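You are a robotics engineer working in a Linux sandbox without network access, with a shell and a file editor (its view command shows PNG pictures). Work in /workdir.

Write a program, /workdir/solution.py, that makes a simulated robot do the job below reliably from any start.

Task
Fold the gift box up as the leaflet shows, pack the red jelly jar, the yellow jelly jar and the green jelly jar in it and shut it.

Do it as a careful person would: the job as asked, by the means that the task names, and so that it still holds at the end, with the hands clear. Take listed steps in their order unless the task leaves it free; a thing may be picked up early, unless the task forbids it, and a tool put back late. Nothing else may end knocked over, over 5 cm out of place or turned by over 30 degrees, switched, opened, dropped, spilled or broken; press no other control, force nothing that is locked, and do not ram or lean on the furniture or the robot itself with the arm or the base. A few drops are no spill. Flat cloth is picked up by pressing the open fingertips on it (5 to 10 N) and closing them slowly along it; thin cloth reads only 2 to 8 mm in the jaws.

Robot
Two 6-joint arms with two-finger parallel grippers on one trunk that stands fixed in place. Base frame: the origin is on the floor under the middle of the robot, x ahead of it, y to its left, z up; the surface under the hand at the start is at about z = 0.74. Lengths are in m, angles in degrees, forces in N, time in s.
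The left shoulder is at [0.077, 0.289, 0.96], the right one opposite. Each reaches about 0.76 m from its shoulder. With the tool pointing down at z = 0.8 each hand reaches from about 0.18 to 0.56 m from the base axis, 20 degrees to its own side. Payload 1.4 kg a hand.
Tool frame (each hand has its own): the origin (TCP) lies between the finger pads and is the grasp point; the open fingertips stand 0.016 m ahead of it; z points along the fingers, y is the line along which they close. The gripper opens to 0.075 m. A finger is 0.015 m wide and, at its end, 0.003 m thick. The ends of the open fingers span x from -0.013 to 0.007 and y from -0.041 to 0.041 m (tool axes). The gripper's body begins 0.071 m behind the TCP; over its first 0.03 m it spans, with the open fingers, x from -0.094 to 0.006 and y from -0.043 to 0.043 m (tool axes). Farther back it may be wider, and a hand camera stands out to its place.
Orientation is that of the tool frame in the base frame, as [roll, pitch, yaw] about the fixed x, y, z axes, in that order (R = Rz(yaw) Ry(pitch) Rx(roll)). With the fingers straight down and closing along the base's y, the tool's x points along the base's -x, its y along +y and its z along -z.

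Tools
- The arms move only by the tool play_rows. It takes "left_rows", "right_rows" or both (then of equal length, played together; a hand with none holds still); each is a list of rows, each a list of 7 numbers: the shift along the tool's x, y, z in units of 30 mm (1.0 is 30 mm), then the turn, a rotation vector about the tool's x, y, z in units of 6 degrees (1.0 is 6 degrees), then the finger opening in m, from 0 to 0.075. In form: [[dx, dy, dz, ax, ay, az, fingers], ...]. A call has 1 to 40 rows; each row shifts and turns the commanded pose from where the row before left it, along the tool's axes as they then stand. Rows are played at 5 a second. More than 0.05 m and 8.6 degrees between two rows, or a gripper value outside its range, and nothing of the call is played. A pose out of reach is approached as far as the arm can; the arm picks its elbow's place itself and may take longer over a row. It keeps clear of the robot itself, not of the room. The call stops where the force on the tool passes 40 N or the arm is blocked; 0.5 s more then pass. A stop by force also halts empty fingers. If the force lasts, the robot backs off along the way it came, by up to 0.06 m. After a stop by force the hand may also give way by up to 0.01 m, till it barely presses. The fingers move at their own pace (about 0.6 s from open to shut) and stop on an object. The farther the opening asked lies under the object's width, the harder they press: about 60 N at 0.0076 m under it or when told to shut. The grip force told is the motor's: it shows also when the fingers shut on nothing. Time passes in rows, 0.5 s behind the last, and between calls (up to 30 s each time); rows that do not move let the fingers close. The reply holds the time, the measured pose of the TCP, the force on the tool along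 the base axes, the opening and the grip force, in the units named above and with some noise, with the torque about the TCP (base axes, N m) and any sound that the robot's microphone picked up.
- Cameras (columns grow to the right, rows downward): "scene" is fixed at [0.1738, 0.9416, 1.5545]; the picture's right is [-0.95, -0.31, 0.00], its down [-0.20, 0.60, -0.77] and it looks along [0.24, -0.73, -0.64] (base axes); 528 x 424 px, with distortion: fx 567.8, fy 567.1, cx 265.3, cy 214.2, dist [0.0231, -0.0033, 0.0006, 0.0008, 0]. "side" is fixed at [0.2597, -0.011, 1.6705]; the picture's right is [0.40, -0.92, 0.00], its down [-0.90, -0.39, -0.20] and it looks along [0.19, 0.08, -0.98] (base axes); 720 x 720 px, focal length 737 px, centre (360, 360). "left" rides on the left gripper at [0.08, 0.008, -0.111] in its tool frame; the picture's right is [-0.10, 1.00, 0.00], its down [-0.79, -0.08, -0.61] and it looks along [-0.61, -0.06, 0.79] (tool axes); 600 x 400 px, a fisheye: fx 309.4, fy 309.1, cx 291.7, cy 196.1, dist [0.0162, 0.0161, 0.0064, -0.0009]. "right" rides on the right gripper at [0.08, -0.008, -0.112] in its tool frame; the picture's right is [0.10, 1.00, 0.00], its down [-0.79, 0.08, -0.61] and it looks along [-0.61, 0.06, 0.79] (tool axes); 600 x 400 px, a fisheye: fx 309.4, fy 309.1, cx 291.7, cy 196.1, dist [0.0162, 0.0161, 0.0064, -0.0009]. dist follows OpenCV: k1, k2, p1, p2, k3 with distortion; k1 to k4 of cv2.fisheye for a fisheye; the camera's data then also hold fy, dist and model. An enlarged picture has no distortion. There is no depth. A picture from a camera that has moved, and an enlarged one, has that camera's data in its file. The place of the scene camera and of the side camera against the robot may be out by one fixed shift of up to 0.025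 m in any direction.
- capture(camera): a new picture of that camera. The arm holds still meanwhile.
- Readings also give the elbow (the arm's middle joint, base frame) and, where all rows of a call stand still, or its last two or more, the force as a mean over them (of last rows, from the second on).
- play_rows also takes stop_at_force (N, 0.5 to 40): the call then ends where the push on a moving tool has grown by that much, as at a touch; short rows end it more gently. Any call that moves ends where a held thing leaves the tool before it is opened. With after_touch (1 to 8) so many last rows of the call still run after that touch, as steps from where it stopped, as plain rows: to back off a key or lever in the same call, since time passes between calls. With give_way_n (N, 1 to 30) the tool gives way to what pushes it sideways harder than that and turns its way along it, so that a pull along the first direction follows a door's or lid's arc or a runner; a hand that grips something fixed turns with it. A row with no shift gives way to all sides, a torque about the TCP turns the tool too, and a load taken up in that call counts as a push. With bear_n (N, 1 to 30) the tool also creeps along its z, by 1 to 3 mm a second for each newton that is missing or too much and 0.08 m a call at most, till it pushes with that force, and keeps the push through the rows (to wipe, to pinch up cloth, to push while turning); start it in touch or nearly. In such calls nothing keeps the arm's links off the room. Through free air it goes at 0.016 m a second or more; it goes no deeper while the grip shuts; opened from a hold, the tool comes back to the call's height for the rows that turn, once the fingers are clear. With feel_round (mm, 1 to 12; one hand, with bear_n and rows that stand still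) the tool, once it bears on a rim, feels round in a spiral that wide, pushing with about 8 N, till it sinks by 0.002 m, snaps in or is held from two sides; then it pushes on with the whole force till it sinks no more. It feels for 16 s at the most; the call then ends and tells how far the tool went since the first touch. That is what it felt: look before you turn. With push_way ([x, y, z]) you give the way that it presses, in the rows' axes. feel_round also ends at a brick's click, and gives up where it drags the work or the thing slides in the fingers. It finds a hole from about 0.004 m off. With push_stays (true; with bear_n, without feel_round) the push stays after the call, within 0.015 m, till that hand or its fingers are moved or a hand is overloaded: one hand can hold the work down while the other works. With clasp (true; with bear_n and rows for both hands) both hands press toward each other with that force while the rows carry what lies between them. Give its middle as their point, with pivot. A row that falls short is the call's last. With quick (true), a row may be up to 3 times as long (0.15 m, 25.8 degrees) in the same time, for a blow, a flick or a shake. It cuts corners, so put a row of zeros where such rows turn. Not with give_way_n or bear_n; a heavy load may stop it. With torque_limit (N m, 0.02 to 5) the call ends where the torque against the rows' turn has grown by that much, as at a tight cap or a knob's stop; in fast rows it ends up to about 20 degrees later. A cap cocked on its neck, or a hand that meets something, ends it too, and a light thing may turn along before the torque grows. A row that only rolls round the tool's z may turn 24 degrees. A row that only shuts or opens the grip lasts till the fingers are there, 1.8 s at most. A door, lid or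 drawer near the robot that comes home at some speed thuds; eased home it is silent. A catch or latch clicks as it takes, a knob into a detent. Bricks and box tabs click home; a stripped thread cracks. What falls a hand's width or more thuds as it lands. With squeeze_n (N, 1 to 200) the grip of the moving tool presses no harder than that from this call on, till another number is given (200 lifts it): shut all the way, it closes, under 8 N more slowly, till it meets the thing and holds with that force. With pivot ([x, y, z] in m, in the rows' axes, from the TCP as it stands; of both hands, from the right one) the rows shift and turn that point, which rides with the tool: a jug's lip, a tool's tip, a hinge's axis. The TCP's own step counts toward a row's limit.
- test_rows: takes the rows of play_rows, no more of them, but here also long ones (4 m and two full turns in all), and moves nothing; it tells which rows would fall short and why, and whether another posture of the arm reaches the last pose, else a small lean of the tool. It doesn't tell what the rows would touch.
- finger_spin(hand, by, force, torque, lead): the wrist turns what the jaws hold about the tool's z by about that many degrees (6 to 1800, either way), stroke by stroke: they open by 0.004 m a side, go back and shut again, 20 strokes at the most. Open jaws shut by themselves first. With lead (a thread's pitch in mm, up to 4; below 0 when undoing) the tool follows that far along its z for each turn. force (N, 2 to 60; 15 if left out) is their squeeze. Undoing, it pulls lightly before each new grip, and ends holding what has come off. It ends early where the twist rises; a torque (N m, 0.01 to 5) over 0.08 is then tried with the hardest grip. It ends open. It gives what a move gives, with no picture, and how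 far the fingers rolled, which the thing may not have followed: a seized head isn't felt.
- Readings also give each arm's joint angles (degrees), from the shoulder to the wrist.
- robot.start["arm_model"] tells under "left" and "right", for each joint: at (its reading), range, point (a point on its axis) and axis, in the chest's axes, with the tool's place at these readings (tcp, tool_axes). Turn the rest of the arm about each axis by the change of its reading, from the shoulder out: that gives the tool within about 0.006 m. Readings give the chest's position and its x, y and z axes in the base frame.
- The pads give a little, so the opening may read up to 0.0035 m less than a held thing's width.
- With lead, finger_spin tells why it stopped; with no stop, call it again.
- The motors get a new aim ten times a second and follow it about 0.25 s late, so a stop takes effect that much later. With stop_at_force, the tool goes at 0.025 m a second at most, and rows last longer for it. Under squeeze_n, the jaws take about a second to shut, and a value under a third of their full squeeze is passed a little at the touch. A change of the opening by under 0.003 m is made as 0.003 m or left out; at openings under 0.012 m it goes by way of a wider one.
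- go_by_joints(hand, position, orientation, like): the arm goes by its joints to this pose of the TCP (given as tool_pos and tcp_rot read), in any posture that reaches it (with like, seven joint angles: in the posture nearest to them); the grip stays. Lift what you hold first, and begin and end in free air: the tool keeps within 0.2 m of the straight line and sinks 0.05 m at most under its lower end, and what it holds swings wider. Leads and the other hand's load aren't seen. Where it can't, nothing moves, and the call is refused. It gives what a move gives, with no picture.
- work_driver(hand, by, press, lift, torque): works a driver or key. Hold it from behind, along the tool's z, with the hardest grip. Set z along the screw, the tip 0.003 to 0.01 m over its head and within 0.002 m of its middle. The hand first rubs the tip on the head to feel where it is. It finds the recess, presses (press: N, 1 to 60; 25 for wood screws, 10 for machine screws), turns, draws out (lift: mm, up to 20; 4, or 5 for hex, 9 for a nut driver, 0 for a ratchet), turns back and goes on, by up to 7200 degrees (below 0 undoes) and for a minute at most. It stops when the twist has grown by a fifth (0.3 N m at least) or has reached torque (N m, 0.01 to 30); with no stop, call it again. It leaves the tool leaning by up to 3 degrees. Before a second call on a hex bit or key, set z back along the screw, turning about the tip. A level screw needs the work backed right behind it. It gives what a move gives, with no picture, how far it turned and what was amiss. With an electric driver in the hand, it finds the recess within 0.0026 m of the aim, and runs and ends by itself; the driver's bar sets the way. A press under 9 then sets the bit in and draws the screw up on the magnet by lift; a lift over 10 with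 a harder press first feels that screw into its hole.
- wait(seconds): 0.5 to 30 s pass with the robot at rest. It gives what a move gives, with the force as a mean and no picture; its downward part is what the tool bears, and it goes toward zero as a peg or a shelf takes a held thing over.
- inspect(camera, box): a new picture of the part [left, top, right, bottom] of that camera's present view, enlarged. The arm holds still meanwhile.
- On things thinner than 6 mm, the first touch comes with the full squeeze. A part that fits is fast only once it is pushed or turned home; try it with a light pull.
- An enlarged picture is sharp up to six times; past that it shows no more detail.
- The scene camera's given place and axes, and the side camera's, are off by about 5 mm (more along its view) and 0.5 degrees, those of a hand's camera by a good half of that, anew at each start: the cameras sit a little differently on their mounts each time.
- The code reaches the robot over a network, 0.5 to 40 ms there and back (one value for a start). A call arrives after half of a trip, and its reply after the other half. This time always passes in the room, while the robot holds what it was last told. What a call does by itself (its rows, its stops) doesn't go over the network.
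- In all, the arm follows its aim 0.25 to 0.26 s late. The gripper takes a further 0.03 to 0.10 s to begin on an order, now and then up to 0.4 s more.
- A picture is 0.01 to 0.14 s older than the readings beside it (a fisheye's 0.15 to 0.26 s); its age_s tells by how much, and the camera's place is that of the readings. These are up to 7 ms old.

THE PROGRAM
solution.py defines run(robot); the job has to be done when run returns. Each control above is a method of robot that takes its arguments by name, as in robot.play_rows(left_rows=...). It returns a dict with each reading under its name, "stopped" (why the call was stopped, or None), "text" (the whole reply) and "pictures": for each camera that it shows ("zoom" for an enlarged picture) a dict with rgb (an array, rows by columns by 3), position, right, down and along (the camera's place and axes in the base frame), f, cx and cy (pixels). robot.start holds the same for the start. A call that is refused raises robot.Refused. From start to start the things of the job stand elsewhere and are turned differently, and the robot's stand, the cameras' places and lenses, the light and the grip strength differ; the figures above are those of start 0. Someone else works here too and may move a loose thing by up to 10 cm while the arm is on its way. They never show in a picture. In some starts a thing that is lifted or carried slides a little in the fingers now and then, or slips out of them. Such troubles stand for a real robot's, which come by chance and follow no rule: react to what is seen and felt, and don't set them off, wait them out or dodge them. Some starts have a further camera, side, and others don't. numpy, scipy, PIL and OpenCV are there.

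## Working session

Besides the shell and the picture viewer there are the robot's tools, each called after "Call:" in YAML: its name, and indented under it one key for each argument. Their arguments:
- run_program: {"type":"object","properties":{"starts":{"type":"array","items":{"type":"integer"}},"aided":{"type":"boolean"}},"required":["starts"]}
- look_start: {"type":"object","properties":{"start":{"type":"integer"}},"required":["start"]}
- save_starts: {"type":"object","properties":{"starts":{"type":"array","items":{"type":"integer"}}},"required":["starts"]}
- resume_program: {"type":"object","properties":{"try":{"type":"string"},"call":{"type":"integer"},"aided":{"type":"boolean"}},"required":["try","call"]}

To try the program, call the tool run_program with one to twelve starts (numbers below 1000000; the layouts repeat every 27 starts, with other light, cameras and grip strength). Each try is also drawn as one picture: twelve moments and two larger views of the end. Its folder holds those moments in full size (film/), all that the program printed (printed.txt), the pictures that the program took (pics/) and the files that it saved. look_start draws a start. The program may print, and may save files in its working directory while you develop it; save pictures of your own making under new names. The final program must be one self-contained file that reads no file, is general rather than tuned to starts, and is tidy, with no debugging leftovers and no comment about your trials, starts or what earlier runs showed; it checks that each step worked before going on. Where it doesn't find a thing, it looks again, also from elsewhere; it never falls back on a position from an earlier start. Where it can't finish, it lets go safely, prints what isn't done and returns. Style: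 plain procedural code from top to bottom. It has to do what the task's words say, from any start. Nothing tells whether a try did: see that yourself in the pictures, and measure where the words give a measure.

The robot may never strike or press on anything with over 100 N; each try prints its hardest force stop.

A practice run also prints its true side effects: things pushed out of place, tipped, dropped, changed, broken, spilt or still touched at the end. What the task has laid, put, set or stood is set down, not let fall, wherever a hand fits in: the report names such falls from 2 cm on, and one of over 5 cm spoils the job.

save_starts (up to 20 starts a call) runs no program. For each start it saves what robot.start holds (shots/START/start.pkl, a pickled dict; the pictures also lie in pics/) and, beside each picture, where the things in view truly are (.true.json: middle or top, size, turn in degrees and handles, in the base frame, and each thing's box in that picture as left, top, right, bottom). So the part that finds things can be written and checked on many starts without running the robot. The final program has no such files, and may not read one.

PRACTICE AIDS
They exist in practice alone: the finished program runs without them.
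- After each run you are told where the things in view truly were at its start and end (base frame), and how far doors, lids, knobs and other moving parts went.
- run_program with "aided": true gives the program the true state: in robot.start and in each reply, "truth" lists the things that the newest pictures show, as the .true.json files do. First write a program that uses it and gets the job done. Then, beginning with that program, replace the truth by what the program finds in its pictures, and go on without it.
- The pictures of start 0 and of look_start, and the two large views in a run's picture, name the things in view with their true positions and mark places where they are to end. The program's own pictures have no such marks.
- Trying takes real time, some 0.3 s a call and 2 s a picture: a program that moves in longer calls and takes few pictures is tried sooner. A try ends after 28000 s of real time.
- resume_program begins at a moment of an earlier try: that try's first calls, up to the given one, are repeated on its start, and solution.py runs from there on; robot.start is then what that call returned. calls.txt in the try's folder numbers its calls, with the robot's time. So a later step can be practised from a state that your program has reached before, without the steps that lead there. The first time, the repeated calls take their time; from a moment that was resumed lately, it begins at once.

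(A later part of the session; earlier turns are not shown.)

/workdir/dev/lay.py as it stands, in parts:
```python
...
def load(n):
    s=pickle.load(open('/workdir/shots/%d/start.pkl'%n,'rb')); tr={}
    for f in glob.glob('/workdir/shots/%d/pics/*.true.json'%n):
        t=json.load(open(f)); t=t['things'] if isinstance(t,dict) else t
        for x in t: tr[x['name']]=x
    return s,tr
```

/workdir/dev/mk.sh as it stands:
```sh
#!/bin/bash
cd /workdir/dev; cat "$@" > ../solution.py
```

```bash
cd /workdir && cat src/d_cam.py src/e_edges.py src/f_track.py
```

```text
# ---------------------------------------------------------------- cameras
SIGHT = np.array([-0.37, 0, 0.93])
FINGER = [(16, -6, 3), (-12, -33, 10), (-42, -62, 21), (-66, -95, 28)]


def project(cam, P):
    """Pixels of the points P (..., 3), and their depth."""
    d = np.asarray(P) - cam["position"]
    x, y, z = d @ cam["right"], d @ cam["down"], d @ cam["along"]
    if cam.get("model") == "fisheye":
        r = np.hypot(x, y) + 1e-12
        t = np.arctan2(r, z)
        k = cam["dist"]
        s = t * (1 + t**2 * (k[0] + t**2 * (k[1] + t**2 * (k[2] + t**2 * k[3])))) / r
        x, y = x * s, y * s
    else:
        x, y = x / np.maximum(z, 1e-3), y / np.maximum(z, 1e-3)
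        if cam.get("model") == "radial":
            k = cam["dist"]
            r2 = np.minimum(x * x + y * y, 1.5)
            s = 1 + r2 * (k[0] + r2 * (k[1] + r2 * k[4]))
            x, y = (x * s + 2 * k[2] * x * y + k[3] * (r2 + 2 * x * x),
                    y * s + 2 * k[3] * x * y + k[2] * (r2 + 2 * y * y))
    return np.stack([cam["cx"] + cam["f"] * x, cam["cy"] + cam.get("fy", cam["f"]) * y], -1), z


def camera_axes(cam):
    return np.stack([cam["right"], cam["down"], cam["along"]], 1)


def placed(cam, position, axes):
    return {**cam, "position": position, "right": axes[:, 0], "down": axes[:, 1], "along": axes[:, 2]}


def nudged(cam, x):
    """The camera shifted by x[:3] and turned by x[3:]."""
    return placed(cam, cam["position"] + x[:3], rotmat(x[3:6]) @ camera_axes(cam))


def wrist_camera(arm, q, seat, offset, shift, mount):
    """Place and axes of a wrist camera for the joint readings q and a calibration."""
    p, R = forward(arm, q + offset)[:2]
    return p + shift + R @ (seat[0] + mount[:3]), R @ rotmat(mount[3:]) @ seat[1]


def develop(cam):
    """Add to a picture its brightness and its two colour ratios, as logarithms, the table being about neutral."""
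    logs = np.log(cv2.GaussianBlur(cam["rgb"].astype(np.float32), (0, 0), 0.8) + 4)
    light = logs.mean(2)
    ratios = cv2.GaussianBlur(logs[..., :2] - logs[..., 1:], (0, 0), 0.7)
    ratios -= np.median(ratios[light > np.median(light)], axis=0)
    return {"free": np.pad(np.ones_like(light)[5:-5, 5:-5], 5), **cam, "light": light, "warm": ratios[..., 0], "pale": ratios[..., 1],
            "card": np.minimum(ratios[..., 0] + 0.5 * ratios[..., 1], 0.5)}


def read(image, pixels):
    """The image's values at pixels (..., 2)."""
    flat = np.reshape(pixels, (-1, 2)).astype(np.float32)
    rows = np.pad(flat, ((0, -len(flat) % 512 + 512), (0, 0))).reshape(-1, 512, 2)
    values = cv2.remap(image, rows, None, cv2.INTER_LINEAR, borderMode=cv2.BORDER_REPLICATE)
    return values.ravel()[:len(flat)].reshape(np.shape(pixels)[:-1])


def in_picture(view, pixels, depth):
    return (depth > 0.03) & (read(view["free"], pixels) > 0.5)


def free_of_gripper(cam, p, R, gap):
    """The part of a wrist picture that the hand's own fingers and body leave free."""
    hidden = np.zeros(cam["rgb"].shape[:2], np.float32)
    for side in (1, -1):
        rings = [[(x, side * (gap * 500 + y), z) for x in (back, 7) for y in (0, wide)] for z, back, wide in FINGER]
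        for part in [a + b for a, b in zip(rings, rings[1:])]:
            pixels = project(cam, p + np.array(part) @ R.T / 1000)[0]
            cv2.fillConvexPoly(hidden, cv2.convexHull(np.int32(pixels)), 1)
    hidden[int(project(cam, p + R @ [0.007, 0, -0.06])[0][1]):] = 1
    return np.pad(1 - cv2.dilate(hidden, np.ones((9, 9)))[5:-5, 5:-5], 5)


def wrist_view(hand):
    """A picture of a wrist camera, placed by the calibration."""
    arm = S.arm[hand]
    cam = S.robot.capture(camera=hand)["pictures"][hand]
    p, R = read_pose(hand)
    seat = R.T @ (cam["position"] - p), R.T @ camera_axes(cam)
    q, free = read_joints(hand), free_of_gripper(cam, p, R, opening(hand))
    cam = placed(cam, *wrist_camera(arm, q, seat, arm.offset, arm.shift, arm.mount))
    return develop({**cam, "q": q, "seat": seat, "free": free})


def scene_view():
    return develop(S.robot.capture(camera="scene")["pictures"]["scene"])


def viewpoint(hand, target, toward, tilt, distance, gap=0.0):
    """Waypoint from which the wrist camera sees a place over the fingers, looking toward a bearing."""
    R = lean(toward, tilt, toward)
    return via(hand, target - distance * R @ SIGHT, R, gap, point=LENS)

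# ---------------------------------------------------------------- fitting a model's edges to pictures
def across(view, points, tangents):
    """Pixels of points on edges, the picture's directions across these edges, and which of them are in the picture."""
    pixels, depth = project(view, points)
    along = project(view, points + 0.001 * tangents)[0] - pixels
    along /= np.linalg.norm(along, axis=-1, keepdims=True) + 1e-9
    return pixels, along[..., ::-1] * [-1, 1], in_picture(view, pixels, depth)


def profile(image, pixels, normals, offsets):
    """The image's values at offsets across each edge, smoothed along it."""
    spots = pixels[:, None] + normals[:, None] * offsets[:, None]
    along = normals[:, None, ::-1] * [2, -2]
    return (read(image, spots - along) + read(image, spots) + read(image, spots + along)) / 3


def evidence(view, channel, pixels, normals, sides, reach):
    """How much the picture looks like the edges (0 to 1), at offsets up to reach across them.

    An edge with a side has the thing's colour on that side alone; any other has it on both."""
    offsets = np.arange(-reach - 2, reach + 2.5)
    colour = profile(view[channel], pixels, normals, offsets)
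    light = profile(view["light"], pixels, normals, offsets)
    step, shade = colour[:, 3:-1] - colour[:, 1:-3], np.abs(light[:, 3:-1] - light[:, 1:-3])
    rim = np.clip(sides[:, None] * step / 0.08 + shade / 0.3, 0, None)
    fold = (shade / 0.1 + np.abs(step) / 0.12) * np.clip(np.minimum(colour[:, 4:], colour[:, :-4]) / 0.06, 0, 1)
    strength = np.where(sides[:, None] == 0, fold, rim)
    padded = np.pad(strength, ((0, 0), (2, 2)), "edge")
    peak = strength / (np.max([padded[:, k:k + 2 * reach + 1] for k in range(5)], 0) + 1e-6)
    return offsets[2:-2], peak**4 * strength**3 / (strength**3 + 0.25)


def snap(edges_at, spread, channel="card", reach=10, play_px=1.5):
    """The numbers x, expected within spread of zero, that lay a model's edges on those of the pictures.

    edges_at(x) lists for each view (view, a function from x to the visible edge points, their tangents, their sides).
    Each picture may also shift by about play_px. Gives x, its precision and the share of the edges that was found."""
    count, sets = len(spread), edges_at(np.zeros(len(spread)))
    spread = np.r_[spread, [play_px] * 2 * len(sets)]
    x = np.zeros(len(spread))
    for reach, blurs in ((reach, (reach / 2, reach / 3, reach / 5)), (4, (2, 1.3, 0.9))):
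        slopes, weights = [], []
        for k, (view, points_at, tangents, sides) in enumerate(sets):
            pixels, normals, seen = across(view, points_at(x[:count]), tangents)
            slope = np.zeros((len(pixels), len(x)))
            for i, dx in enumerate(np.diag(spread[:count] / 100)):
                slope[:, i] = ((project(view, points_at(x[:count] + dx))[0] - pixels) * normals).sum(1) / dx[i]
            own = slice(count + 2 * k, count + 2 * k + 2)
            slope[:, own] = normals
            offsets, weight = evidence(view, channel, (pixels + x[own])[seen], normals[seen], sides[seen], reach)
            slopes.append(slope[seen])
            weights.append(weight)
        slope, weight, dx = np.vstack(slopes), np.vstack(weights), np.zeros(len(x))
        for blur in np.repeat(blurs, 4):
            near = weight * np.exp(-0.5 * ((offsets - (slope @ dx)[:, None]) / blur) ** 2)
            trust = near.sum(1) / (near.sum(1) + 0.25) / (4 * blur**2)
            precision = slope.T @ (slope * trust[:, None]) + np.diag(spread**-2)
            dx = np.linalg.solve(precision, slope.T @ (trust * (near @ offsets) / (near.sum(1) + 1e-9)) - x / spread**2)
        x += dx
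        if reach > 4:
            sets = edges_at(x[:count])
    return x[:count], precision[:count, :count], near.max(1).sum() / max(len(near), 20)


def contrast(view, channel, points, tangents, sides, shifts, width):
    """For each shift of an outline: how much more colour lies just inside it than just outside."""
    normals = across(view, points + shifts.mean(0), tangents)[1] * sides[:, None]
    pixels, depth = project(view, points + shifts[:, None])
    image = cv2.blur(view[channel], (width, width))
    step = read(image, pixels + width * normals) - read(image, pixels - width * normals)
    return (np.clip(step, -0.15, 0.15) * in_picture(view, pixels, depth)).sum(1)


def grid(half_x, half_y, step):
    """Level shifts that fill a rectangle."""
    x, y = np.meshgrid(*(np.arange(-int(half / step), int(half / step) + 1) * step for half in (half_x, half_y)))
    return np.stack([x.ravel(), y.ravel(), np.zeros(x.size)], 1)

# ---------------------------------------------------------------- seeing the box
def make_edges(step=5.0):
    """Points along all edges and creases (panel, x, y, direction), and the lines that bound each panel."""
    points, fences = [], []
    for index, (_, crease, axis, outline) in enumerate(PANELS.values()):
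        corners, fence = np.array(outline), []
        for a, b in zip(corners, np.roll(corners, -1, 0)):
            length = np.linalg.norm(b - a)
            along = (b - a) / length
            out = along[::-1] * [1, -1]
            out *= np.sign(out @ (a - corners.mean(0)))
            fence.append([*out, out @ a + 0.7])
            if crease is None or abs(((a + b) / 2 - crease) @ np.abs(axis[::-1])) > 1:
                count = max(1, round(length / step))
                points += [[index, *(a + (b - a) * (i + 0.5) / count), *along] for i in range(count)]
        fences.append(np.array(fence))
    return np.array(points), fences


EDGES, FENCES = make_edges()


def box_frames(centre, yaw, angles):
    """The axes and origins (m, robot's frame) of all panels."""
    axes, origins = map(np.array, zip(*panel_frames(angles).values()))
    return turn(UP, yaw) @ axes, origins @ turn(UP, yaw).T / 1000 + [*centre, TABLE]


def edge_points(frames, edges):
    axes, origins = (f[edges[:, 0].astype(int)] for f in frames)
    return origins + (axes[:, :, 0] * edges[:, 1:2] + axes[:, :, 1] * edges[:, 2:3]) / 1000


def first_hit(frames, eye, points):
    """For the rays from the eye through the points: the first panel met (-1: none) and at what share of the way."""
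    panel, share = np.full(len(points), -1), np.full(len(points), np.inf)
    for index, (axes, origin, fence) in enumerate(zip(*frames, FENCES)):
        start, rays = (eye - origin) @ axes * 1000, (points - eye) @ axes * 1000
        way = -start[2] / (rays[:, 2] + 1e-9)
        hit = (fence[:, :2] @ (start[:2] + way[:, None] * rays[:, :2]).T < fence[:, 2:]).all(0) & (way > 0) & (way < share)
        panel[hit], share[hit] = index, way[hit]
    return panel, share


def visible_edges(view, frames, edges=EDGES):
    """The edge points that a view shows, their tangents, and on which side the card is (0: on both)."""
    eye, points, normals = view["position"], edge_points(frames, edges), frames[0][:, :, 2]
    axes = frames[0][edges[:, 0].astype(int)]
    tangents = axes[:, :, 0] * edges[:, 3:4] + axes[:, :, 1] * edges[:, 4:5]
    panel, share = first_hit(frames, eye, points)
    aside = np.cross(points - eye, tangents)
    size = np.linalg.norm(aside, axis=1)
    keep = (share > 1) | (np.abs(((points - frames[1][panel]) * normals[panel]).sum(1)) < 0.0013)
    keep &= size > 0.3 * np.linalg.norm(points - eye, axis=1)
    edges, points, tangents, aside = edges[keep], points[keep], tangents[keep], aside[keep] / size[keep, None]
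    (a, b), shares = np.reshape(first_hit(frames, eye, np.vstack([points + 0.0025 * aside, points - 0.0025 * aside])), (2, 2, -1))
    a, b = a.astype(int), b.astype(int)
    sides = (a >= 0) * 1.0 - (b >= 0)
    apart = np.abs(((frames[1][a] - frames[1][b]) * normals[a]).sum(1)) > 0.008
    keep = (sides != 0) | (a >= 0) & (apart | (np.abs((normals[a] * normals[b]).sum(1)) < 0.87))
    return edges[keep], tangents[keep], sides[keep]


def search_pose(views, half_x, half_y, swing):
    """Put the box where its outline stands out best, within a rectangle and a turn of where it is thought to be."""
    step = max(0.004, max(half_x, half_y) / 16)
    shifts, best = grid(half_x, half_y, step), (-np.inf,)
    for yaw in S.yaw + np.linspace(-swing, swing, 1 + 2 * round(swing / (500 * step))):
        frames, score = box_frames(S.centre, yaw, S.angle), 0
        for view in views:
            edges, tangents, sides = visible_edges(view, frames, EDGES[::3])
            rim = sides != 0
            width = max(2, round(step * view["f"] / np.linalg.norm(view["position"] - on_box(0, 0))))
            score += contrast(view, "card", edge_points(frames, edges[rim]), tangents[rim], sides[rim], shifts, width)
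        best = max(best, (score.max(), yaw, score.argmax()))
    S.centre, S.yaw = S.centre + shifts[best[2], :2], wrap(best[1])
    if step > 0.006:
        search_pose(views, 1.5 * step, 1.5 * step, 750 * step)


def fit_box(views, folds=()):
    """Refine the box's place and the named crease angles."""
    def frames_at(x):
        return box_frames(S.centre + x[:2], S.yaw + x[2], {**S.angle, **{n: S.angle[n] + a for n, a in zip(folds, x[3:])}})

    def edges_at(x):
        found = [(view, *visible_edges(view, frames_at(x))) for view in views]
        return [(view, lambda x, e=edges: edge_points(frames_at(x), e), *rest) for view, edges, *rest in found]

    x = snap(edges_at, np.r_[0.006, 0.006, 3, [4] * len(folds)])[0]
    S.centre, S.yaw = S.centre + x[:2], wrap(S.yaw + x[2])
    S.angle.update({n: S.angle[n] + a for n, a in zip(folds, x[3:])})


def support(views, angles):
    """For the box with these crease angles: how well each edge point in view is borne out, and if it is on the outline."""
    frames, found, rim = box_frames(S.centre, S.yaw, angles), [], []
    for view in views:
        edges, tangents, sides = visible_edges(view, frames)
        pixels, normals, seen = across(view, edge_points(frames, edges), tangents)
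        offsets, weight = evidence(view, "card", pixels[seen], normals[seen], sides[seen], 4)
        found.append((weight * np.exp(-(offsets / 4) ** 2)).max(1))
        rim.append(sides[seen] != 0)
    return np.concatenate(found), np.concatenate(rim)


def agreement(views, angles):
    found, rim = support(views, angles)
    return (found - np.where(rim, 0.45, 0.25)).sum()


def outline_share(views):
    """The share of the box's outline that the views bear out."""
    found, rim = support(views, S.angle)
    return (found[rim] > 0.35).sum() / max(rim.sum(), 100)


def track(views, shift, swing, folds):
    """Find the box in the views. folds gives for each crease that may have changed (expected, lowest, highest)."""
    S.angle.update({name: expected for name, (expected, _, _) in folds.items()})
    search_pose(views, shift, shift, swing)
    fit_box(views)
    for name in (n for n in PANELS if n in folds):
        trials = np.arange(folds[name][1], folds[name][2] + 1, 3.0)
        S.angle[name] = max(trials, key=lambda a: agreement(views, {**S.angle, name: a}))
    fit_box(views, list(folds))
    return outline_share(views)


def nearby(*names, by=12):
    return {n: (S.angle[n], S.angle[n] - by, S.angle[n] + by) for n in names}


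def box_state():
    return S.centre, S.yaw, dict(S.angle)


def set_box(state):
    S.centre, S.yaw = state[:2]
    S.angle.update(state[2])


def locate(views, shift, swing, folds):
    """Find the box where a step should have left it, or else wherever and however it is; gives the share seen."""
    before, results = box_state(), []
    loose = {**nearby(*(n for n in ("front", "back", "lid", "tuck") if S.angle["back"] > 20), by=24), **folds}
    between = [{n: (S.angle[n] + t * (a - S.angle[n]), low, high) for n, (a, low, high) in loose.items()}
               for t in (1, 0.5, 0)]
    for search in [(shift, swing, folds)] + [(0.12, 45, guess) for guess in between] + [(0.25, 180, loose)]:
        set_box(before)
        results.append((track(views, *search), box_state()))
        if results[-1][0] > 0.85:
            break
    share, state = max(results, key=lambda result: result[0])
    set_box(state if share > 0.4 else before)
    return share


def watch(toward=60):
    """Take both hands out to where their cameras see the box from either side."""
    target = np.array([*np.clip(on_box(0, 25)[:2], [0.38, -0.05], [0.48, 0.15]), TABLE + 0.04])
    play({h: [aloft(h), viewpoint(h, target, -SIDE[h] * toward, 25, 0.4, WIDE)] for h in HANDS},
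         step=0.04, hold=SETTLE, squeeze_n=200)
    views = [wrist_view(h) for h in HANDS]
    park(*HANDS)
    return views


def look(shift=0.015, swing=6, folds={}):
    """See where the box is and how it is folded; if it isn't made out, look again from elsewhere."""
    for toward in (60, 40, 80):
        if locate(watch(toward), shift, swing, folds) > 0.65:
            return
    raise Trouble("the box cannot be made out")
```

```bash
cd /workdir && cat src/g_cal.py src/h_seejar.py; cat mk.sh brief.sh last.sh v.sh src/x_dev.py dev/x2.py; ls runs | tail -8
```

```text
# ---------------------------------------------------------------- calibrating the arms on the flat blank
CALIBRATION_SPREAD = np.r_[0.02, 0.01, 0.01, 0.05, 0.05, 0.05, [0.04] * 3, [0.004] * 3, [0.005] * 3]


def align_camera(view, shift, swing):
    """Place a camera by the flat blank; gives the view so placed, that pose's precision and the share of outline seen."""
    centre, yaw = S.centre, S.yaw
    search_pose([view], shift, shift, swing)
    back = turn(UP, yaw - S.yaw)
    view = placed(view, [*centre, 0] + back @ (view["position"] - [*S.centre, 0]), back @ camera_axes(view))
    S.centre, S.yaw = centre, yaw
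    eye, frames = view["position"], box_frames(centre, yaw, {})
    edges, tangents, sides = visible_edges(view, frames)
    points = edge_points(frames, edges)

    def points_at(x):
        return eye + (points - eye - x[:3]) @ rotmat(x[3:])

    x, precision, _ = snap(lambda x: [(view, points_at, tangents, sides)], np.repeat([0.01, 0.05], 3),
                           reach=20, play_px=0.01)
    view = nudged(view, x)
    return view, precision, outline_share([view])


def survey_poses(hand, count):
    """Varied reachable poses from which the wrist camera sees the flat blank, in an order of short ways."""
    arm, side, poses = S.arm[hand], SIDE[hand], []
    rng = np.random.default_rng(1)
    for _ in range(3000):
        toward = rng.uniform(-180, 180) if len(poses) % 2 else -side * rng.uniform(0, 100)
        R = lean(toward, rng.uniform(0, 50), -side * rng.uniform(-40, 110))
        sight = R @ [-0.45, 0, 0.89]
        p = on_box(rng.uniform(-100, 100), rng.uniform(-60, 100)) - sight * rng.uniform(0.22, 0.34) - R @ LENS
        ends = np.vstack([p, p + BULK @ R.T])
        if ends[:, 2].min() < 0.85 or sight[2] > -0.6 or ends[:, 0].min() < 0.22 or ends[:, 0].max() > 0.6 \
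                or side * p[1] < -0.15 or not reaches(hand, p, R, TCP):
            continue
        q = solve(arm, p, R, TCP)
        if q[2] > 1.5 * LEAST_BEND:
            poses.append(q)
        if len(poses) == count:
            break
    ordered = [arm.goal[:6]]
    while poses:
        ordered.append(poses.pop(int(np.argmin([np.abs(q - ordered[-1]).max() for q in poses]))))
    return ordered[1:]


def fit_arm(arm, sightings):
    """Set the joint offsets, base shift and camera mount that explain the camera poses seen; gives the misfit."""
    def misfit(x):
        out = [x / CALIBRATION_SPREAD]
        for view, weight in sightings:
            p, R = wrist_camera(arm, view["q"], view["seat"], x[:6], x[6:9], x[9:])
            out.append(weight @ np.r_[p - view["position"], rotvec(R @ camera_axes(view).T)])
        return np.concatenate(out)

    fit = least_squares(misfit, np.r_[arm.offset, arm.shift, arm.mount], x_scale=CALIBRATION_SPREAD,
                        loss="soft_l1", f_scale=2.0, ftol=1e-4)
    arm.offset, arm.shift, arm.mount = fit.x[:6], fit.x[6:9], fit.x[9:]
    return np.percentile(np.sqrt(np.mean(fit.fun[15:].reshape(-1, 6) ** 2, 1)), 80)


def calibrate(hand):
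    """Look at the blank from many poses and learn where this arm truly is; False if the pictures don't agree."""
    arm, sightings, misfit, misses = S.arm[hand], [], np.inf, 0
    for q in survey_poses(hand, 14):
        play({hand: [np.r_[q, 0.0]]}, step=0.04, hold=SETTLE)
        learn_sag(hand, 0.3)
        view, precision, share = align_camera(wrist_view(hand), *((0.06, 8) if len(sightings) < 3 else (0.02, 3)))
        if share > 0.8:
            cover = np.linalg.inv(precision) + np.diag(np.repeat([0.0007, 0.0025], 3) ** 2)
            sightings.append((view, np.linalg.cholesky(np.linalg.inv(cover)).T))
            misfit = fit_arm(arm, sightings)
        misses += share <= 0.8
        if misses > 4:
            break
    park(hand)
    return misses <= 4 and misfit < 2


def find_blank(view):
    """Search the whole table in one view for the flat blank; tells whether it is found."""
    S.centre, S.yaw = np.array([0.43, 0.08]), 0
    search_pose([view], 0.22, 0.3, 180)
    fit_box([view])
    return align_camera(view, 0.04, 4)[2] > 0.7


def table_views():
    """Views of the whole table, each from another place."""
    yield develop(S.robot.start["pictures"]["scene"])
    for y in (0.08, 0.2, -0.05):
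        for hand in HANDS:
            view = look_at(hand, np.array([0.44, y, TABLE]), 0.4)
            park(hand)
            yield view


def calibrate_both():
    """Calibrate both arms on the blank; their cameras must then agree on where it lies."""
    if not all(calibrate(hand) for hand in HANDS):
        return False
    drift = np.mean([S.arm[h].shift for h in HANDS], 0) * [1, 1, 0]
    S.centre = S.centre - drift[:2]
    for hand in HANDS:
        S.arm[hand].shift = S.arm[hand].shift - drift
    return locate(watch(), 0.015, 6, {}) > 0.8


def get_bearings():
    """Find the blank and learn from it where the arms truly are."""
    S.angle = dict.fromkeys(PANELS, 0.0)
    for view in table_views():
        try:
            if find_blank(view) and calibrate_both():
                return
        except Trouble as trouble:
            print("Trying again, as %s." % trouble)
            park(*HANDS)
        for arm in S.arm.values():
            arm.offset, arm.shift, arm.mount = np.zeros(6), np.zeros(3), np.zeros(6)
    raise Trouble("the flat box was not found")

# ---------------------------------------------------------------- seeing the jars
JAR = 0.02
STANDING = TABLE + JAR + 0.0015
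CIRCLE = np.stack([np.cos(np.arange(36) * np.pi / 18), np.sin(np.arange(36) * np.pi / 18), np.zeros(36)], 1)
SWEEP = [np.array([x, y, TABLE]) for x, y in
         ((0.5, -0.17), (0.33, -0.17), (0.65, -0.08), (0.58, -0.3), (0.45, 0.03), (0.58, 0.2), (0.38, 0.3))]


def tinted(view, colour):
    """The view with a channel that shows one jar's colour."""
    warm, pale = view["warm"], view["pale"]
    tint = {"red": 0.3 * (warm - 0.12 - 1.3 * np.maximum(pale, 0)), "green": -0.42 * (warm + 0.05),
            "yellow": 0.33 * (pale - 0.33 - 2 * np.maximum(warm - 0.27, 0) - 3 * np.maximum(0.05 - warm, 0))}[colour]
    return {**view, "jar": np.clip(tint, 0, 0.2)}


def jar_outline(view, middle, axes):
    """Points of a jar's outline in a view, their tangents and their inner sides; the jar's axis is the last of axes."""
    eye, out, up = view["position"] - middle, CIRCLE @ axes.T, axes[:, 2]
    facing = out @ eye > JAR
    points, tangents = [], []
    for end in (1, -1):
        rim = facing != (end * up @ eye > JAR)
        points += list(JAR * (out[rim] + end * up))
        tangents += list(np.cross(up, out[rim]))
    for i in np.flatnonzero(facing != np.roll(facing, 1)):
        points += [JAR * (out[i] + h * up) for h in np.linspace(-0.85, 0.85, 7)]
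        tangents += [up] * 7
    points, tangents = middle + np.array(points), np.array(tangents)
    pixels, normals, _ = across(view, points, tangents)
    return points, tangents, np.sign(((project(view, middle)[0] - pixels) * normals).sum(1))


def fit_jar(views, middle, axes):
    """Refine the place of a jar's middle; gives it and the share of the outline that is seen."""
    def edges_at(x):
        found = [(view, *jar_outline(view, middle + [*x, 0], axes)) for view in views]
        return [(view, lambda y, p=points: p + [*(y - x), 0], *rest) for view, points, *rest in found]

    x, _, share = snap(edges_at, np.array([0.01, 0.01]), "jar", reach=14, play_px=1.0)
    return middle + [*x, 0], share


def spot_jar(views, colour, around, half):
    """Where the middle of a jar stands within half of a place, or None."""
    views = [tinted(view, colour) for view in views]
    places, score = np.array([*around[:2], STANDING]) + grid(half, half, 0.005), 0
    probes = np.vstack([0.013 * CIRCLE[::9] + 0.015 * UP, 0.008 * CIRCLE[::12] - 0.008 * UP, 0.05 * CIRCLE[::6]])
    for view in views:
        pixels, depth = project(view, places[:, None] + probes)
        tint = read(cv2.blur(view["jar"], (3, 3)), pixels) * in_picture(view, pixels, depth)
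        score = score + np.maximum(tint[:, :7].mean(1) - tint[:, 7:].mean(1), 0)
    if score.max() < 0.06:
        return None
    middle, share = fit_jar(views, places[score.argmax()], np.eye(3))
    return middle if share > 0.2 else None


def look_at(hand, place, distance=0.33):
    """A view of a place on the table from one hand's camera."""
    shoulder = S.arm[hand].point[0] * [1, 1, 0] + place * UP
    toward, far = bearing(place - shoulder), np.clip(apart(place, shoulder), 0.33, 0.75)
    target, tilt = shoulder + far * turn(UP, toward)[:, 0], np.interp(far, [0.3, 0.45, 0.75], [0, 18, 33])
    play({hand: [aloft(hand), viewpoint(hand, target, toward, tilt, distance, WIDE)]}, step=0.04, hold=SETTLE)
    return wrist_view(hand)


def find_jar(colour, guess=None):
    """Look for a jar where it is thought to be, then all over the table, till it is seen from close by."""
    for place in ([] if guess is None else [guess]) + SWEEP:
        for _ in range(3):
            hand = "right" if place[1] < 0.15 else "left"
            aimed, place = place, spot_jar([look_at(hand, place)], colour, place, 0.25)
            if hand == "left":
                park(hand)
            if place is None:
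                break
            if apart(place, aimed) < 0.04:
                S.jars[colour] = place
                return
    raise Trouble("the %s jar was not found" % colour)
#!/bin/bash
# mk.sh [python lines] : dev build
cd /workdir; cat src/[a-w]_*.py dev/harness.py > solution.py; for l in "$@"; do echo "$l" >> solution.py; done; python3 -m py_compile solution.py
#!/bin/bash
# brief.sh [run] : only the noteworthy lines
cd /workdir; ./last.sh $1 | python3 -c "
import sys,re
for l in sys.stdin:
    l=l.rstrip()
    if l=='click': continue
    m=re.match(r'#(\d+) (\w+) (.*?)\| ?c \[(.*?)\] (\S+).*?err \[(.*?)\] (\S+)(.*)sh (\S+)(.*)',l)
    if m:
        e=max(abs(float(v)) for v in m[6].split()); bad=[x for x in m[8].split() if abs(int(re.search(r'[+-]\d+$',x)[0]))>6 and not re.match('(top|inner|..E)',x)]
        print(m[2],m[3].strip(),'[%s %.0f]'%(m[4].strip(),float(m[5])),*(['ERR',m[6],m[7]] if e>3 or abs(float(m[7]))>1 else []),*bad,*(['sh'+m[9]] if float(m[9])<0.88 else []),*m[10].split()[-1:],end='; ')
    else: print('\n'+l[:230])
" | cat -s | grep -v '^$'
#!/bin/bash
# last.sh [run[_startN]] : compact log
cd /workdir/runs; r=${1:-$(ls | tail -1 | cut -c1-3)}
for d in $r*; do echo "== $d"; python3 - $d/printed.txt <<'PY'
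import sys,re
out=[]
for l in open(sys.argv[1]).read().split('\n'):
    if not l.strip(): continue
    m=re.match(r'\s+@(\d+) t',l)
    if m and out: out[-1]+=' @'+m.group(1); continue
    l=re.sub(r'\s+',' ',l).replace('| |','|').replace('[ ','[').replace('. ',' ').replace('.]',']').replace('; the commanded pose is now the measured one','')
    if "['heard: click']" in l: l='click'
    out.append(l)
print('\n'.join(out))
PY
done
#!/bin/bash
cd /workdir; rm -f /tmp/s.jpg; python3 dev/sheet.py "$@" 2>&1 | tail -1
import pickle, os, glob, time
np.set_printoptions(precision=3,suppress=True,linewidth=170)
_play2=play
def play(paths,**k):
    _play2(paths,**k)
    c=caller()
    if 'look' in c or 'watch' in c: return
    S.robot.capture(camera='scene'); V=S.true
    print('%-12s fr%.0f c%s %.1f'%(c[-12:],V.angle['front'],np.round(mine(V.centre)*1000),wrap(V.yaw+S.gauge[2])),' '.join('%s %s goal%s F%s o%.0f'%(h[0],np.round((where(h)[0]-[0,0,TABLE])*1000,1),np.round((goal_pose(h)[0]-where(h)[0])*1000,1),np.round(force(h)),opening(h)*1000) for h in paths))
CFG.stop=after('crimp')
075_start12
075_start13
075_start3
076_start12
077_start0
077_start12
077_start13
077_start3
```

```bash
cd /workdir && ./last.sh 077_start12 | cut -c1-230 | tail -42; ./last.sh 077_start13 | cut -c1-200 | tail -14
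```

```text
== 077_start12
left True [-1.1 0.1 0.1 -1 -1.5 1.7] [-4 11 -1] [-5 1 2] 14 0.77 [0.92 0.92 0.92 0.94]
right True [0.2 0.2 -0.3 0.3 0.3 -2.7] [7 10 -4] [3 3 -2] 14 0.84 [0.91 0.91 0.92 0.93]
#1 calibrate_both [414 -75] -59.8 sh 0.96
gauge [3.3 -0.2] 0.39 @66
#9 lay_out | c [414 -75] -59.8 | err [0.5 -0.1] 0.1 sh 0.96  @93
#10 shift_blank | c [396 23] -59.9 | err [-0.5 0.8] -0.2 sh 0.97  @108
#14 shift_blank | c [394 57] -61.0 | err [-1 0.2] -0.2 sh 0.97  @137
#15 turn_blank | c [432 41] -12.8 | err [-1 -0.2] 0.0 sh 0.96  @155
#16 turn_blank | c [437 41] -3.2 | err [-0.3 -0.3] -0.1 sh 0.97  @172
#17 shift_blank | c [418 42] -3.6 | err [-0.8 0 ] -0.2 sh 0.96  @186 @187
 ! 195 raise_walls:1666/crimp:1087 ["left hand out of reach, approached as far as the arm can: row 1 (row 1: the arm can't take that pose from this posture; short by 0.0 m and 4.0 degrees)"]
Trying again, as a move was cut short (out of reach).
#18 take_stock tuck=4 | c [419 42] -3.7 | err [-1 -1.2] -0.3 tuck-4 sh 0.97  @204
 ! 210 raise_walls:1666/crimp:1080 ['stopped in row 5 (left hand): the force on the tool passed its limit at 40 N (the readings are from after the stop)']
Trying again, as a move was cut short (stopped in row 5 (left hand): the force on the tool passed its limit at 40 N (the readings are from after the stop)).
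#19 take_stock | c [417 49] -3.2 | err [-1.2 -0.6] -0.2 tuck-4 sh 0.95  @219
 ! 227 raise_walls:1666/crimp:1087 ["left hand out of reach, approached as far as the arm can: row 1 (row 1: the arm can't take that pose from this posture; short by 0.0 m and 4.0 degrees)"]
Trying again, as a move was cut short (out of reach).
#20 take_stock tuck=12 | c [417 49] -3.3 | err [-1.4 -0.2] -0.2 tuck-12 sh 0.91  @236
#21 crimp tuck=25 | c [417 38] -3.3 | err [-1 -0.2] -0.3 sh 0.97  @250
#22 crimp fr=7 | c [418 33] -3.0 | err [-0.8 -0.2] -0.3 sh 0.97  @263
#23 crimp fr=12 | c [419 25] -2.5 | err [-1.5 -0.1] -0.1 sh 0.96  @276
#24 raise_back bk=88 tuck=19 bkE-=-4 | c [418 6] -4.3 | bkE+=-5 | err [0.9 0.3] -0.1 sh 0.98  @302
 ! 307 raise_walls:1671/raise_front:1159/hold_down:1097 ["left hand out of reach, approached as far as the arm can: row 3 (row 3: the arm can't take that pose from this posture; short by 0.005 m and 1.0 degrees)"]
Trying again, as the left hand cannot reach [0.478 0.016 0.811].
#25 take_stock fr=85 bk=79 | c [421 4] -7.8 | err [1.2 0.7] 0.0 fr-42 sh 0.89  @327
#26 raise_front fr=88 frE+=-10 frE-=-10 | c [421 3] -8.0 | err [0.6 -0.3] -0.1 sh 0.98  @350 @351
#27 place_box bkE+=-4 | c [419 33] -89.7 | err [-0.3 -0.5] -0.2 sh 0.99  @365
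#28 fold_ears bk=74 frE+=89 | c [424 33] -90.1 | bkE+=-6 | err [-0.5 -0.7] -0.2 sh 0.99  @388
#29 fold_ears frE+=73 | c [431 32] -90.2 | bkE+=-5 | err [-0.8 -0.4] -0.1 sh 0.99  @406
#30 fold_ears | c [437 32] -90.2 | bkE+=-6 | err [0.1 -0.3] -0.3 sh 0.99  @424
#31 fold_ears frE+=70 | c [445 32] -90.2 | bkE+=-5 | err [0.2 -0.4] -0.2 sh 0.99  @442
NOT DONE: the right ears are not folded in ['run', 'close_sides', 'until']
fr=88 bk=74 lid=0 tuck=19 frE+=70 bkE+=-4 wing+=0 outer+=0 top+=-0 inner+=0 frE-=-10 bkE-=-4 wing-=0 outer-=0 top-=0 inner-=-0
cpu 28 real 526
#5 jar yellow 0.25 seen None true [0.312 -0.145 0.761] err None 0
#12 lay_out | c [416 98] -43.0 | err [0.1 -0.2] 0.0 sh 0.99  @115
#13 shift_blank | c [394 63] -43.2 | err [0.1 -0.6] -0.0 sh 0.98  @129
#14 turn_blank | c [425 55] -3.1 | err [1.1 -0.2] 0.1 sh 0.97  @146
#15 shift_blank | c [417 41] -3.6 | err [1 -1.1] 0.0 sh 0.98  @160 @161
#16 crimp tuck=3 | c [418 46] -3.6 | err [0.9 -1 ] -0.1 sh 0.96  @174
#17 crimp | c [418 50] -3.7 | err [0.8 -0.6] -0.1 sh 0.97  @187
#18 crimp tuck=6 | c [418 55] -3.9 | err [0.9 -0.9] 0.0 sh 0.98  @200
#19 crimp | c [419 61] -3.7 | err [0.6 -0.6] -0.0 sh 0.98  @213
#20 crimp tuck=8 | c [420 65] -3.7 | err [0.9 -0.3] 0.1 sh 0.97  @226
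#21 crimp | c [421 70] -3.7 | err [0.9 -0.6] -0.1 sh 0.98  @239
NOT DONE: the lid could not be lifted off the table ['run', 'raise_walls', 'until']
fr=0 bk=-0 lid=-0 tuck=8 frE+=0 bkE+=-0 wing+=0 outer+=0 top+=-0 inner+=-0 frE-=0 bkE-=0 wing-=1 outer-=0 top-=0 inner-=-0
cpu 13 real 246
```

```bash
cd /workdir && ./mk.sh "CFG.trace='side'" "CFG.pics=True" "CFG.stop=lambda: True" && ls runs/077_start12 | head -30 && cat dev/sheet.py && python3 -c "
import pickle,glob
d=pickle.load(open('state/077_start12_365.pkl','rb')); print(d['fixed'].keys(), d['angle'])
"
```

```text
cal_001.pkl
cal_002.pkl
cal_003.pkl
cal_004.pkl
cal_005.pkl
cal_006.pkl
cal_007.pkl
cal_008.pkl
cal_009.pkl
cal_010.pkl
cal_011.pkl
cal_012.pkl
cal_013.pkl
cal_014.pkl
cal_015.pkl
cal_016.pkl
cal_017.pkl
cal_018.pkl
cal_019.pkl
cal_020.pkl
cal_021.pkl
cal_022.pkl
cal_023.pkl
cal_024.pkl
cal_025.pkl
cal_026.pkl
cal_027.pkl
cal_028.pkl
calls.txt
film
import sys,glob,cv2,numpy as np,os
d=sorted(glob.glob('/workdir/runs/*'),key=os.path.getmtime)[-1] if len(sys.argv)<2 or sys.argv[1]=='-' else glob.glob('/workdir/runs/'+sys.argv[1]+'*')[0]
fs=sorted(glob.glob(d+'/v*.jpg'))
if len(sys.argv)>2 and sys.argv[2]!='-': fs=eval('[fs[i] for i in np.r_[%s] if i<len(fs)]'%sys.argv[2])
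n=len(fs); cols=int(sys.argv[3]) if len(sys.argv)>3 else (2 if n<=4 else 3 if n<=9 else 4)
w=min(700,1400//cols); ims=[]
for f in fs:
    im=cv2.imread(f); s=w/max(im.shape[:2]); im=cv2.resize(im,None,fx=s,fy=s,interpolation=cv2.INTER_AREA)
    im=(255*(np.clip(im/max(60,np.percentile(im,99.5)),0,1))**0.8).astype(np.uint8)
    cv2.putText(im,os.path.basename(f)[1:-4],(4,16),0,0.55,(0,255,255),1); ims.append(im)
h=max(i.shape[0] for i in ims); rows=(n+cols-1)//cols
o=np.zeros((rows*h,cols*w,3),np.uint8)
for k,im in enumerate(ims): o[k//cols*h:k//cols*h+im.shape[0],k%cols*w:k%cols*w+im.shape[1]]=im
cv2.imwrite('/tmp/s.jpg',o); print(d,n)
dict_keys(['scene', 'side']) {'base': 0.0, 'front': np.float64(88.0723583708819), 'back': np.float64(78.43827823112717), 'lid': np.float64(-0.24705578184421473), 'tuck': np.float64(21.925417371257975), 'front ear+': np.float64(-9.0718076880047), 'back ear+': np.float64(-4.666755201519699), 'wing+': 0.0, 'outer+': 0.0, 'top+': 0.0, 'inner+': 0.0, 'front ear-': np.float64(-9.507654304630119), 'back ear-': np.float64(-4.738030244934268), 'wing-': 0.0, 'outer-': 0.0, 'top-': 0.0, 'inner-': 0.0}
```

Call:
resume_program:
  try: "077_start12"
  call: 365
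  aided: true

```text
start 12: the program ran to its end; ended at 689 s after 43 calls; force stops 1, the hardest at 40 N; side effects: none; picture: runs/078_start12/film.png
truly, at the start (base frame, m): gift box middle [0.41, -0.075, 0.741], turned -60.0 degrees; red jelly jar middle [0.407, -0.231, 0.763], turned -141.0 degrees; gift box inside top [0.414, -0.073, 0.742], turned -60.0 degrees; yellow jelly jar middle [0.61, -0.201, 0.761], turned 48.0 degrees; green jelly jar middle [0.526, -0.318, 0.761], turned -142.0 degrees; gift box left front ear middle [0.287, -0.018, 0.741], turned to -0.0 degrees (shut 90.0, open 0.0); gift box left outer wall middle [0.35, 0.029, 0.741], turned to -0.0 degrees (shut 90.0, open 0.0); gift box left wall top middle [0.335, 0.056, 0.741], turned to -0.0 degrees (shut 90.0, open 0.0); gift box left inner wall middle [0.32, 0.083, 0.741], turned to -0.0 degrees (shut 90.0, open 0.0); gift box front wall middle [0.341, -0.115, 0.741], turned to -0.0 degrees (shut 90.0, open 0.0); gift box left back ear middle [0.423, 0.06, 0.741], turned to -0.0 degrees (shut 90.0, open 0.0); gift box back wall middle [0.48, -0.035, 0.741], turned to 0.0 degrees (shut 90.0, open 0.0); gift box right front ear middle [0.398, -0.21, 0.741], turned to -0.0 degrees (shut 90.0, open 0.0); gift box left lid wing middle [0.497, 0.095, 0.741], turned to 0.0 degrees (shut 90.0, open 0.0); gift box right outer wall middle [0.47, -0.179, 0.741], turned to 0.0 degrees (shut 90.0, open 0.0); gift box lid middle [0.548, 0.004, 0.741], turned to 0.0 degrees (shut 90.0, open 0.0)
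truly, at the end (base frame, m): gift box middle [0.422, 0.034, 0.741], turned -90.0 degrees; red jelly jar middle [0.51, -0.187, 0.761], turned -154.0 degrees; gift box inside top [0.426, 0.034, 0.742], turned -90.0 degrees; yellow jelly jar middle [0.576, -0.185, 0.761], turned 51.0 degrees; green jelly jar middle [0.526, -0.318, 0.761], turned -142.0 degrees; gift box left inner wall middle [0.423, 0.216, 0.742], turned to -0.0 degrees (shut 90.0, open 0.0); gift box left front ear middle [0.367, 0.145, 0.768], turned to -10.1 degrees (shut 90.0, open 0.0); gift box left wall top middle [0.423, 0.185, 0.742], turned to 0.0 degrees (shut 90.0, open 0.0); cross bar middle [0.408, 0.639, 0.748], turned 0.0 degrees; gift box left lid wing middle [0.495, 0.137, 0.848], turned to 0.3 degrees (shut 90.0, open 0.0); gift box left outer wall middle [0.423, 0.154, 0.741], turned to 0.7 degrees (shut 90.0, open 0.0); gift box right inner wall middle [0.421, -0.148, 0.741], turned to -0.0 degrees (shut 90.0, open 0.0); gift box left back ear middle [0.48, 0.144, 0.767], turned to -4.0 degrees (shut 90.0, open 0.0); gift box right wall top middle [0.421, -0.117, 0.741], turned to -0.0 degrees (shut 90.0, open 0.0); gift box right lid wing middle [0.494, -0.071, 0.848], turned to 0.3 degrees (shut 90.0, open 0.0); gift box right front ear middle [0.392, -0.055, 0.769], turned to 89.2 degrees (shut 90.0, open 0.0)
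truly, parts that move: gift box left front ear turns from 90 (shut) to 0 (open) degrees: -0 at the start, -23.7 to 0.3 on the way, -10.1 at the end; gift box left outer wall turns from 90 (shut) to 0 (open) degrees: -0 at the start, -0 to 1.1 on the way, 0.7 at the end; gift box left wall top turns from 90 (shut) to 0 (open) degrees: -0 at the start, -0 to -0 on the way, 0 at the end; gift box left inner wall turns from 90 (shut) to 0 (open) degrees: -0 at the start, -0 to -0 on the way, -0 at the end; gift box front wall turns from 90 (shut) to 0 (open) degrees: -0 at the start, -0 to 147.7 on the way, 88.4 at the end; gift box left back ear turns from 90 (shut) to 0 (open) degrees: -0 at the start, -16.6 to 0.3 on the way, -4 at the end; gift box back wall turns from 90 (shut) to 0 (open) degrees: 0 at the start, -0.5 to 148.2 on the way, 78.5 at the end; gift box right front ear turns from 90 (shut) to 0 (open) degrees: -0 at the start, -23.7 to 167.7 on the way, 89.2 at the end
resumed 077_start12_365 640.3_261.7_402.1_982.5_262.7_-400.9_995.1 640.3_261.8_402.1_982.5_262.8_-401.0_994.9
      fold_ears:1234/hold_front:1182  | c [419.  33.] -89.8 l F[-2.  0. -0.] o40.6
      hold_front:1183/hover:302  | c [419.  33.] -89.8 l F[-0.  0.  0.] o40.6
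      hold_front:1183/hover:303  | c [419.  33.] -89.8 l F[-0. -0. -1.] o40.6
      fold_ears:1234/hold_front:1184  | c [419.  33.] -89.8 l F[0. 1. 1.] o40.6
      fold_ears:1234/hold_front:1185  | c [424.  33.] -90.1 l F[-1.  0.  2.] o1.7
      fold_ears:1236/fold_flap:1223  | c [425.  33.] -90.0 r F[-0. -1.  1.] o0.0
      fold_ears:1236/fold_flap:1225  | c [426.  36.] -88.5 r F[-1. -6.  2.] o0.0
      fold_ears:1236/fold_flap:1226  | c [425.  35.] -89.2 r F[ 0. -0.  0.] o0.0
      fold_ears:1236/fold_flap:1227  | c [425.  35.] -89.2 r F[ 1.  1. -1.] o0.0
      fold_flap:1228/withdraw:274  | c [425.  35.] -89.2 r F[ 1.  0. -1.] o0.0
      fold_ears:1239/fold_flap:1223  | c [425.  34.] -89.3 r F[ 1. -1.  1.] o0.0
      fold_ears:1239/fold_flap:1225  | c [425.  35.] -89.3 r F[-2. -1.  1.] o0.0
      fold_ears:1239/fold_flap:1226 frE+=168 | c [424.  33.] -90.5 r F[ 3. -1. -0.] o0.0
      fold_ears:1239/fold_flap:1227 frE+=89 | c [424.  34.] -90.1 r F[ 0.  0. -1.] o0.0
      fold_flap:1228/withdraw:274  | c [424.  34.] -89.9 r F[ 0. -1. -1.] o0.0
      fold_ears:1240/release_front:1192  | c [424.  34.] -89.9 l F[-1.  1.  1.] o34.5
      fold_ears:1240/release_front:1193  | c [424.  34.] -90.0 l F[ 0.  1. -1.] o34.5
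      release_front:1194/withdraw:274  | c [425.  34.] -90.0 l F[-1.  0. -1.] o34.5
      look:762/watch:752  | c [424.  34.] -90.0 l F[-0.  0.  0.] o75.1 r F[-0.  0. -0.] o74.8
      watch:755/park:336  | c [425.  34.] -90.1 l F[-0.  1.  0.] o0.0 r F[-1. -0. -1.] o0.0
#28 fold_ears  | c [425.  34.] -90.1 | bkE+=-4 | err [-0.9 -1. ] -0.1  sh 0.99 
      @408 t689
```

```bash
cd /workdir && ./v.sh 078 4:9 3
```

```text
/workdir/runs/078_start12 5
```

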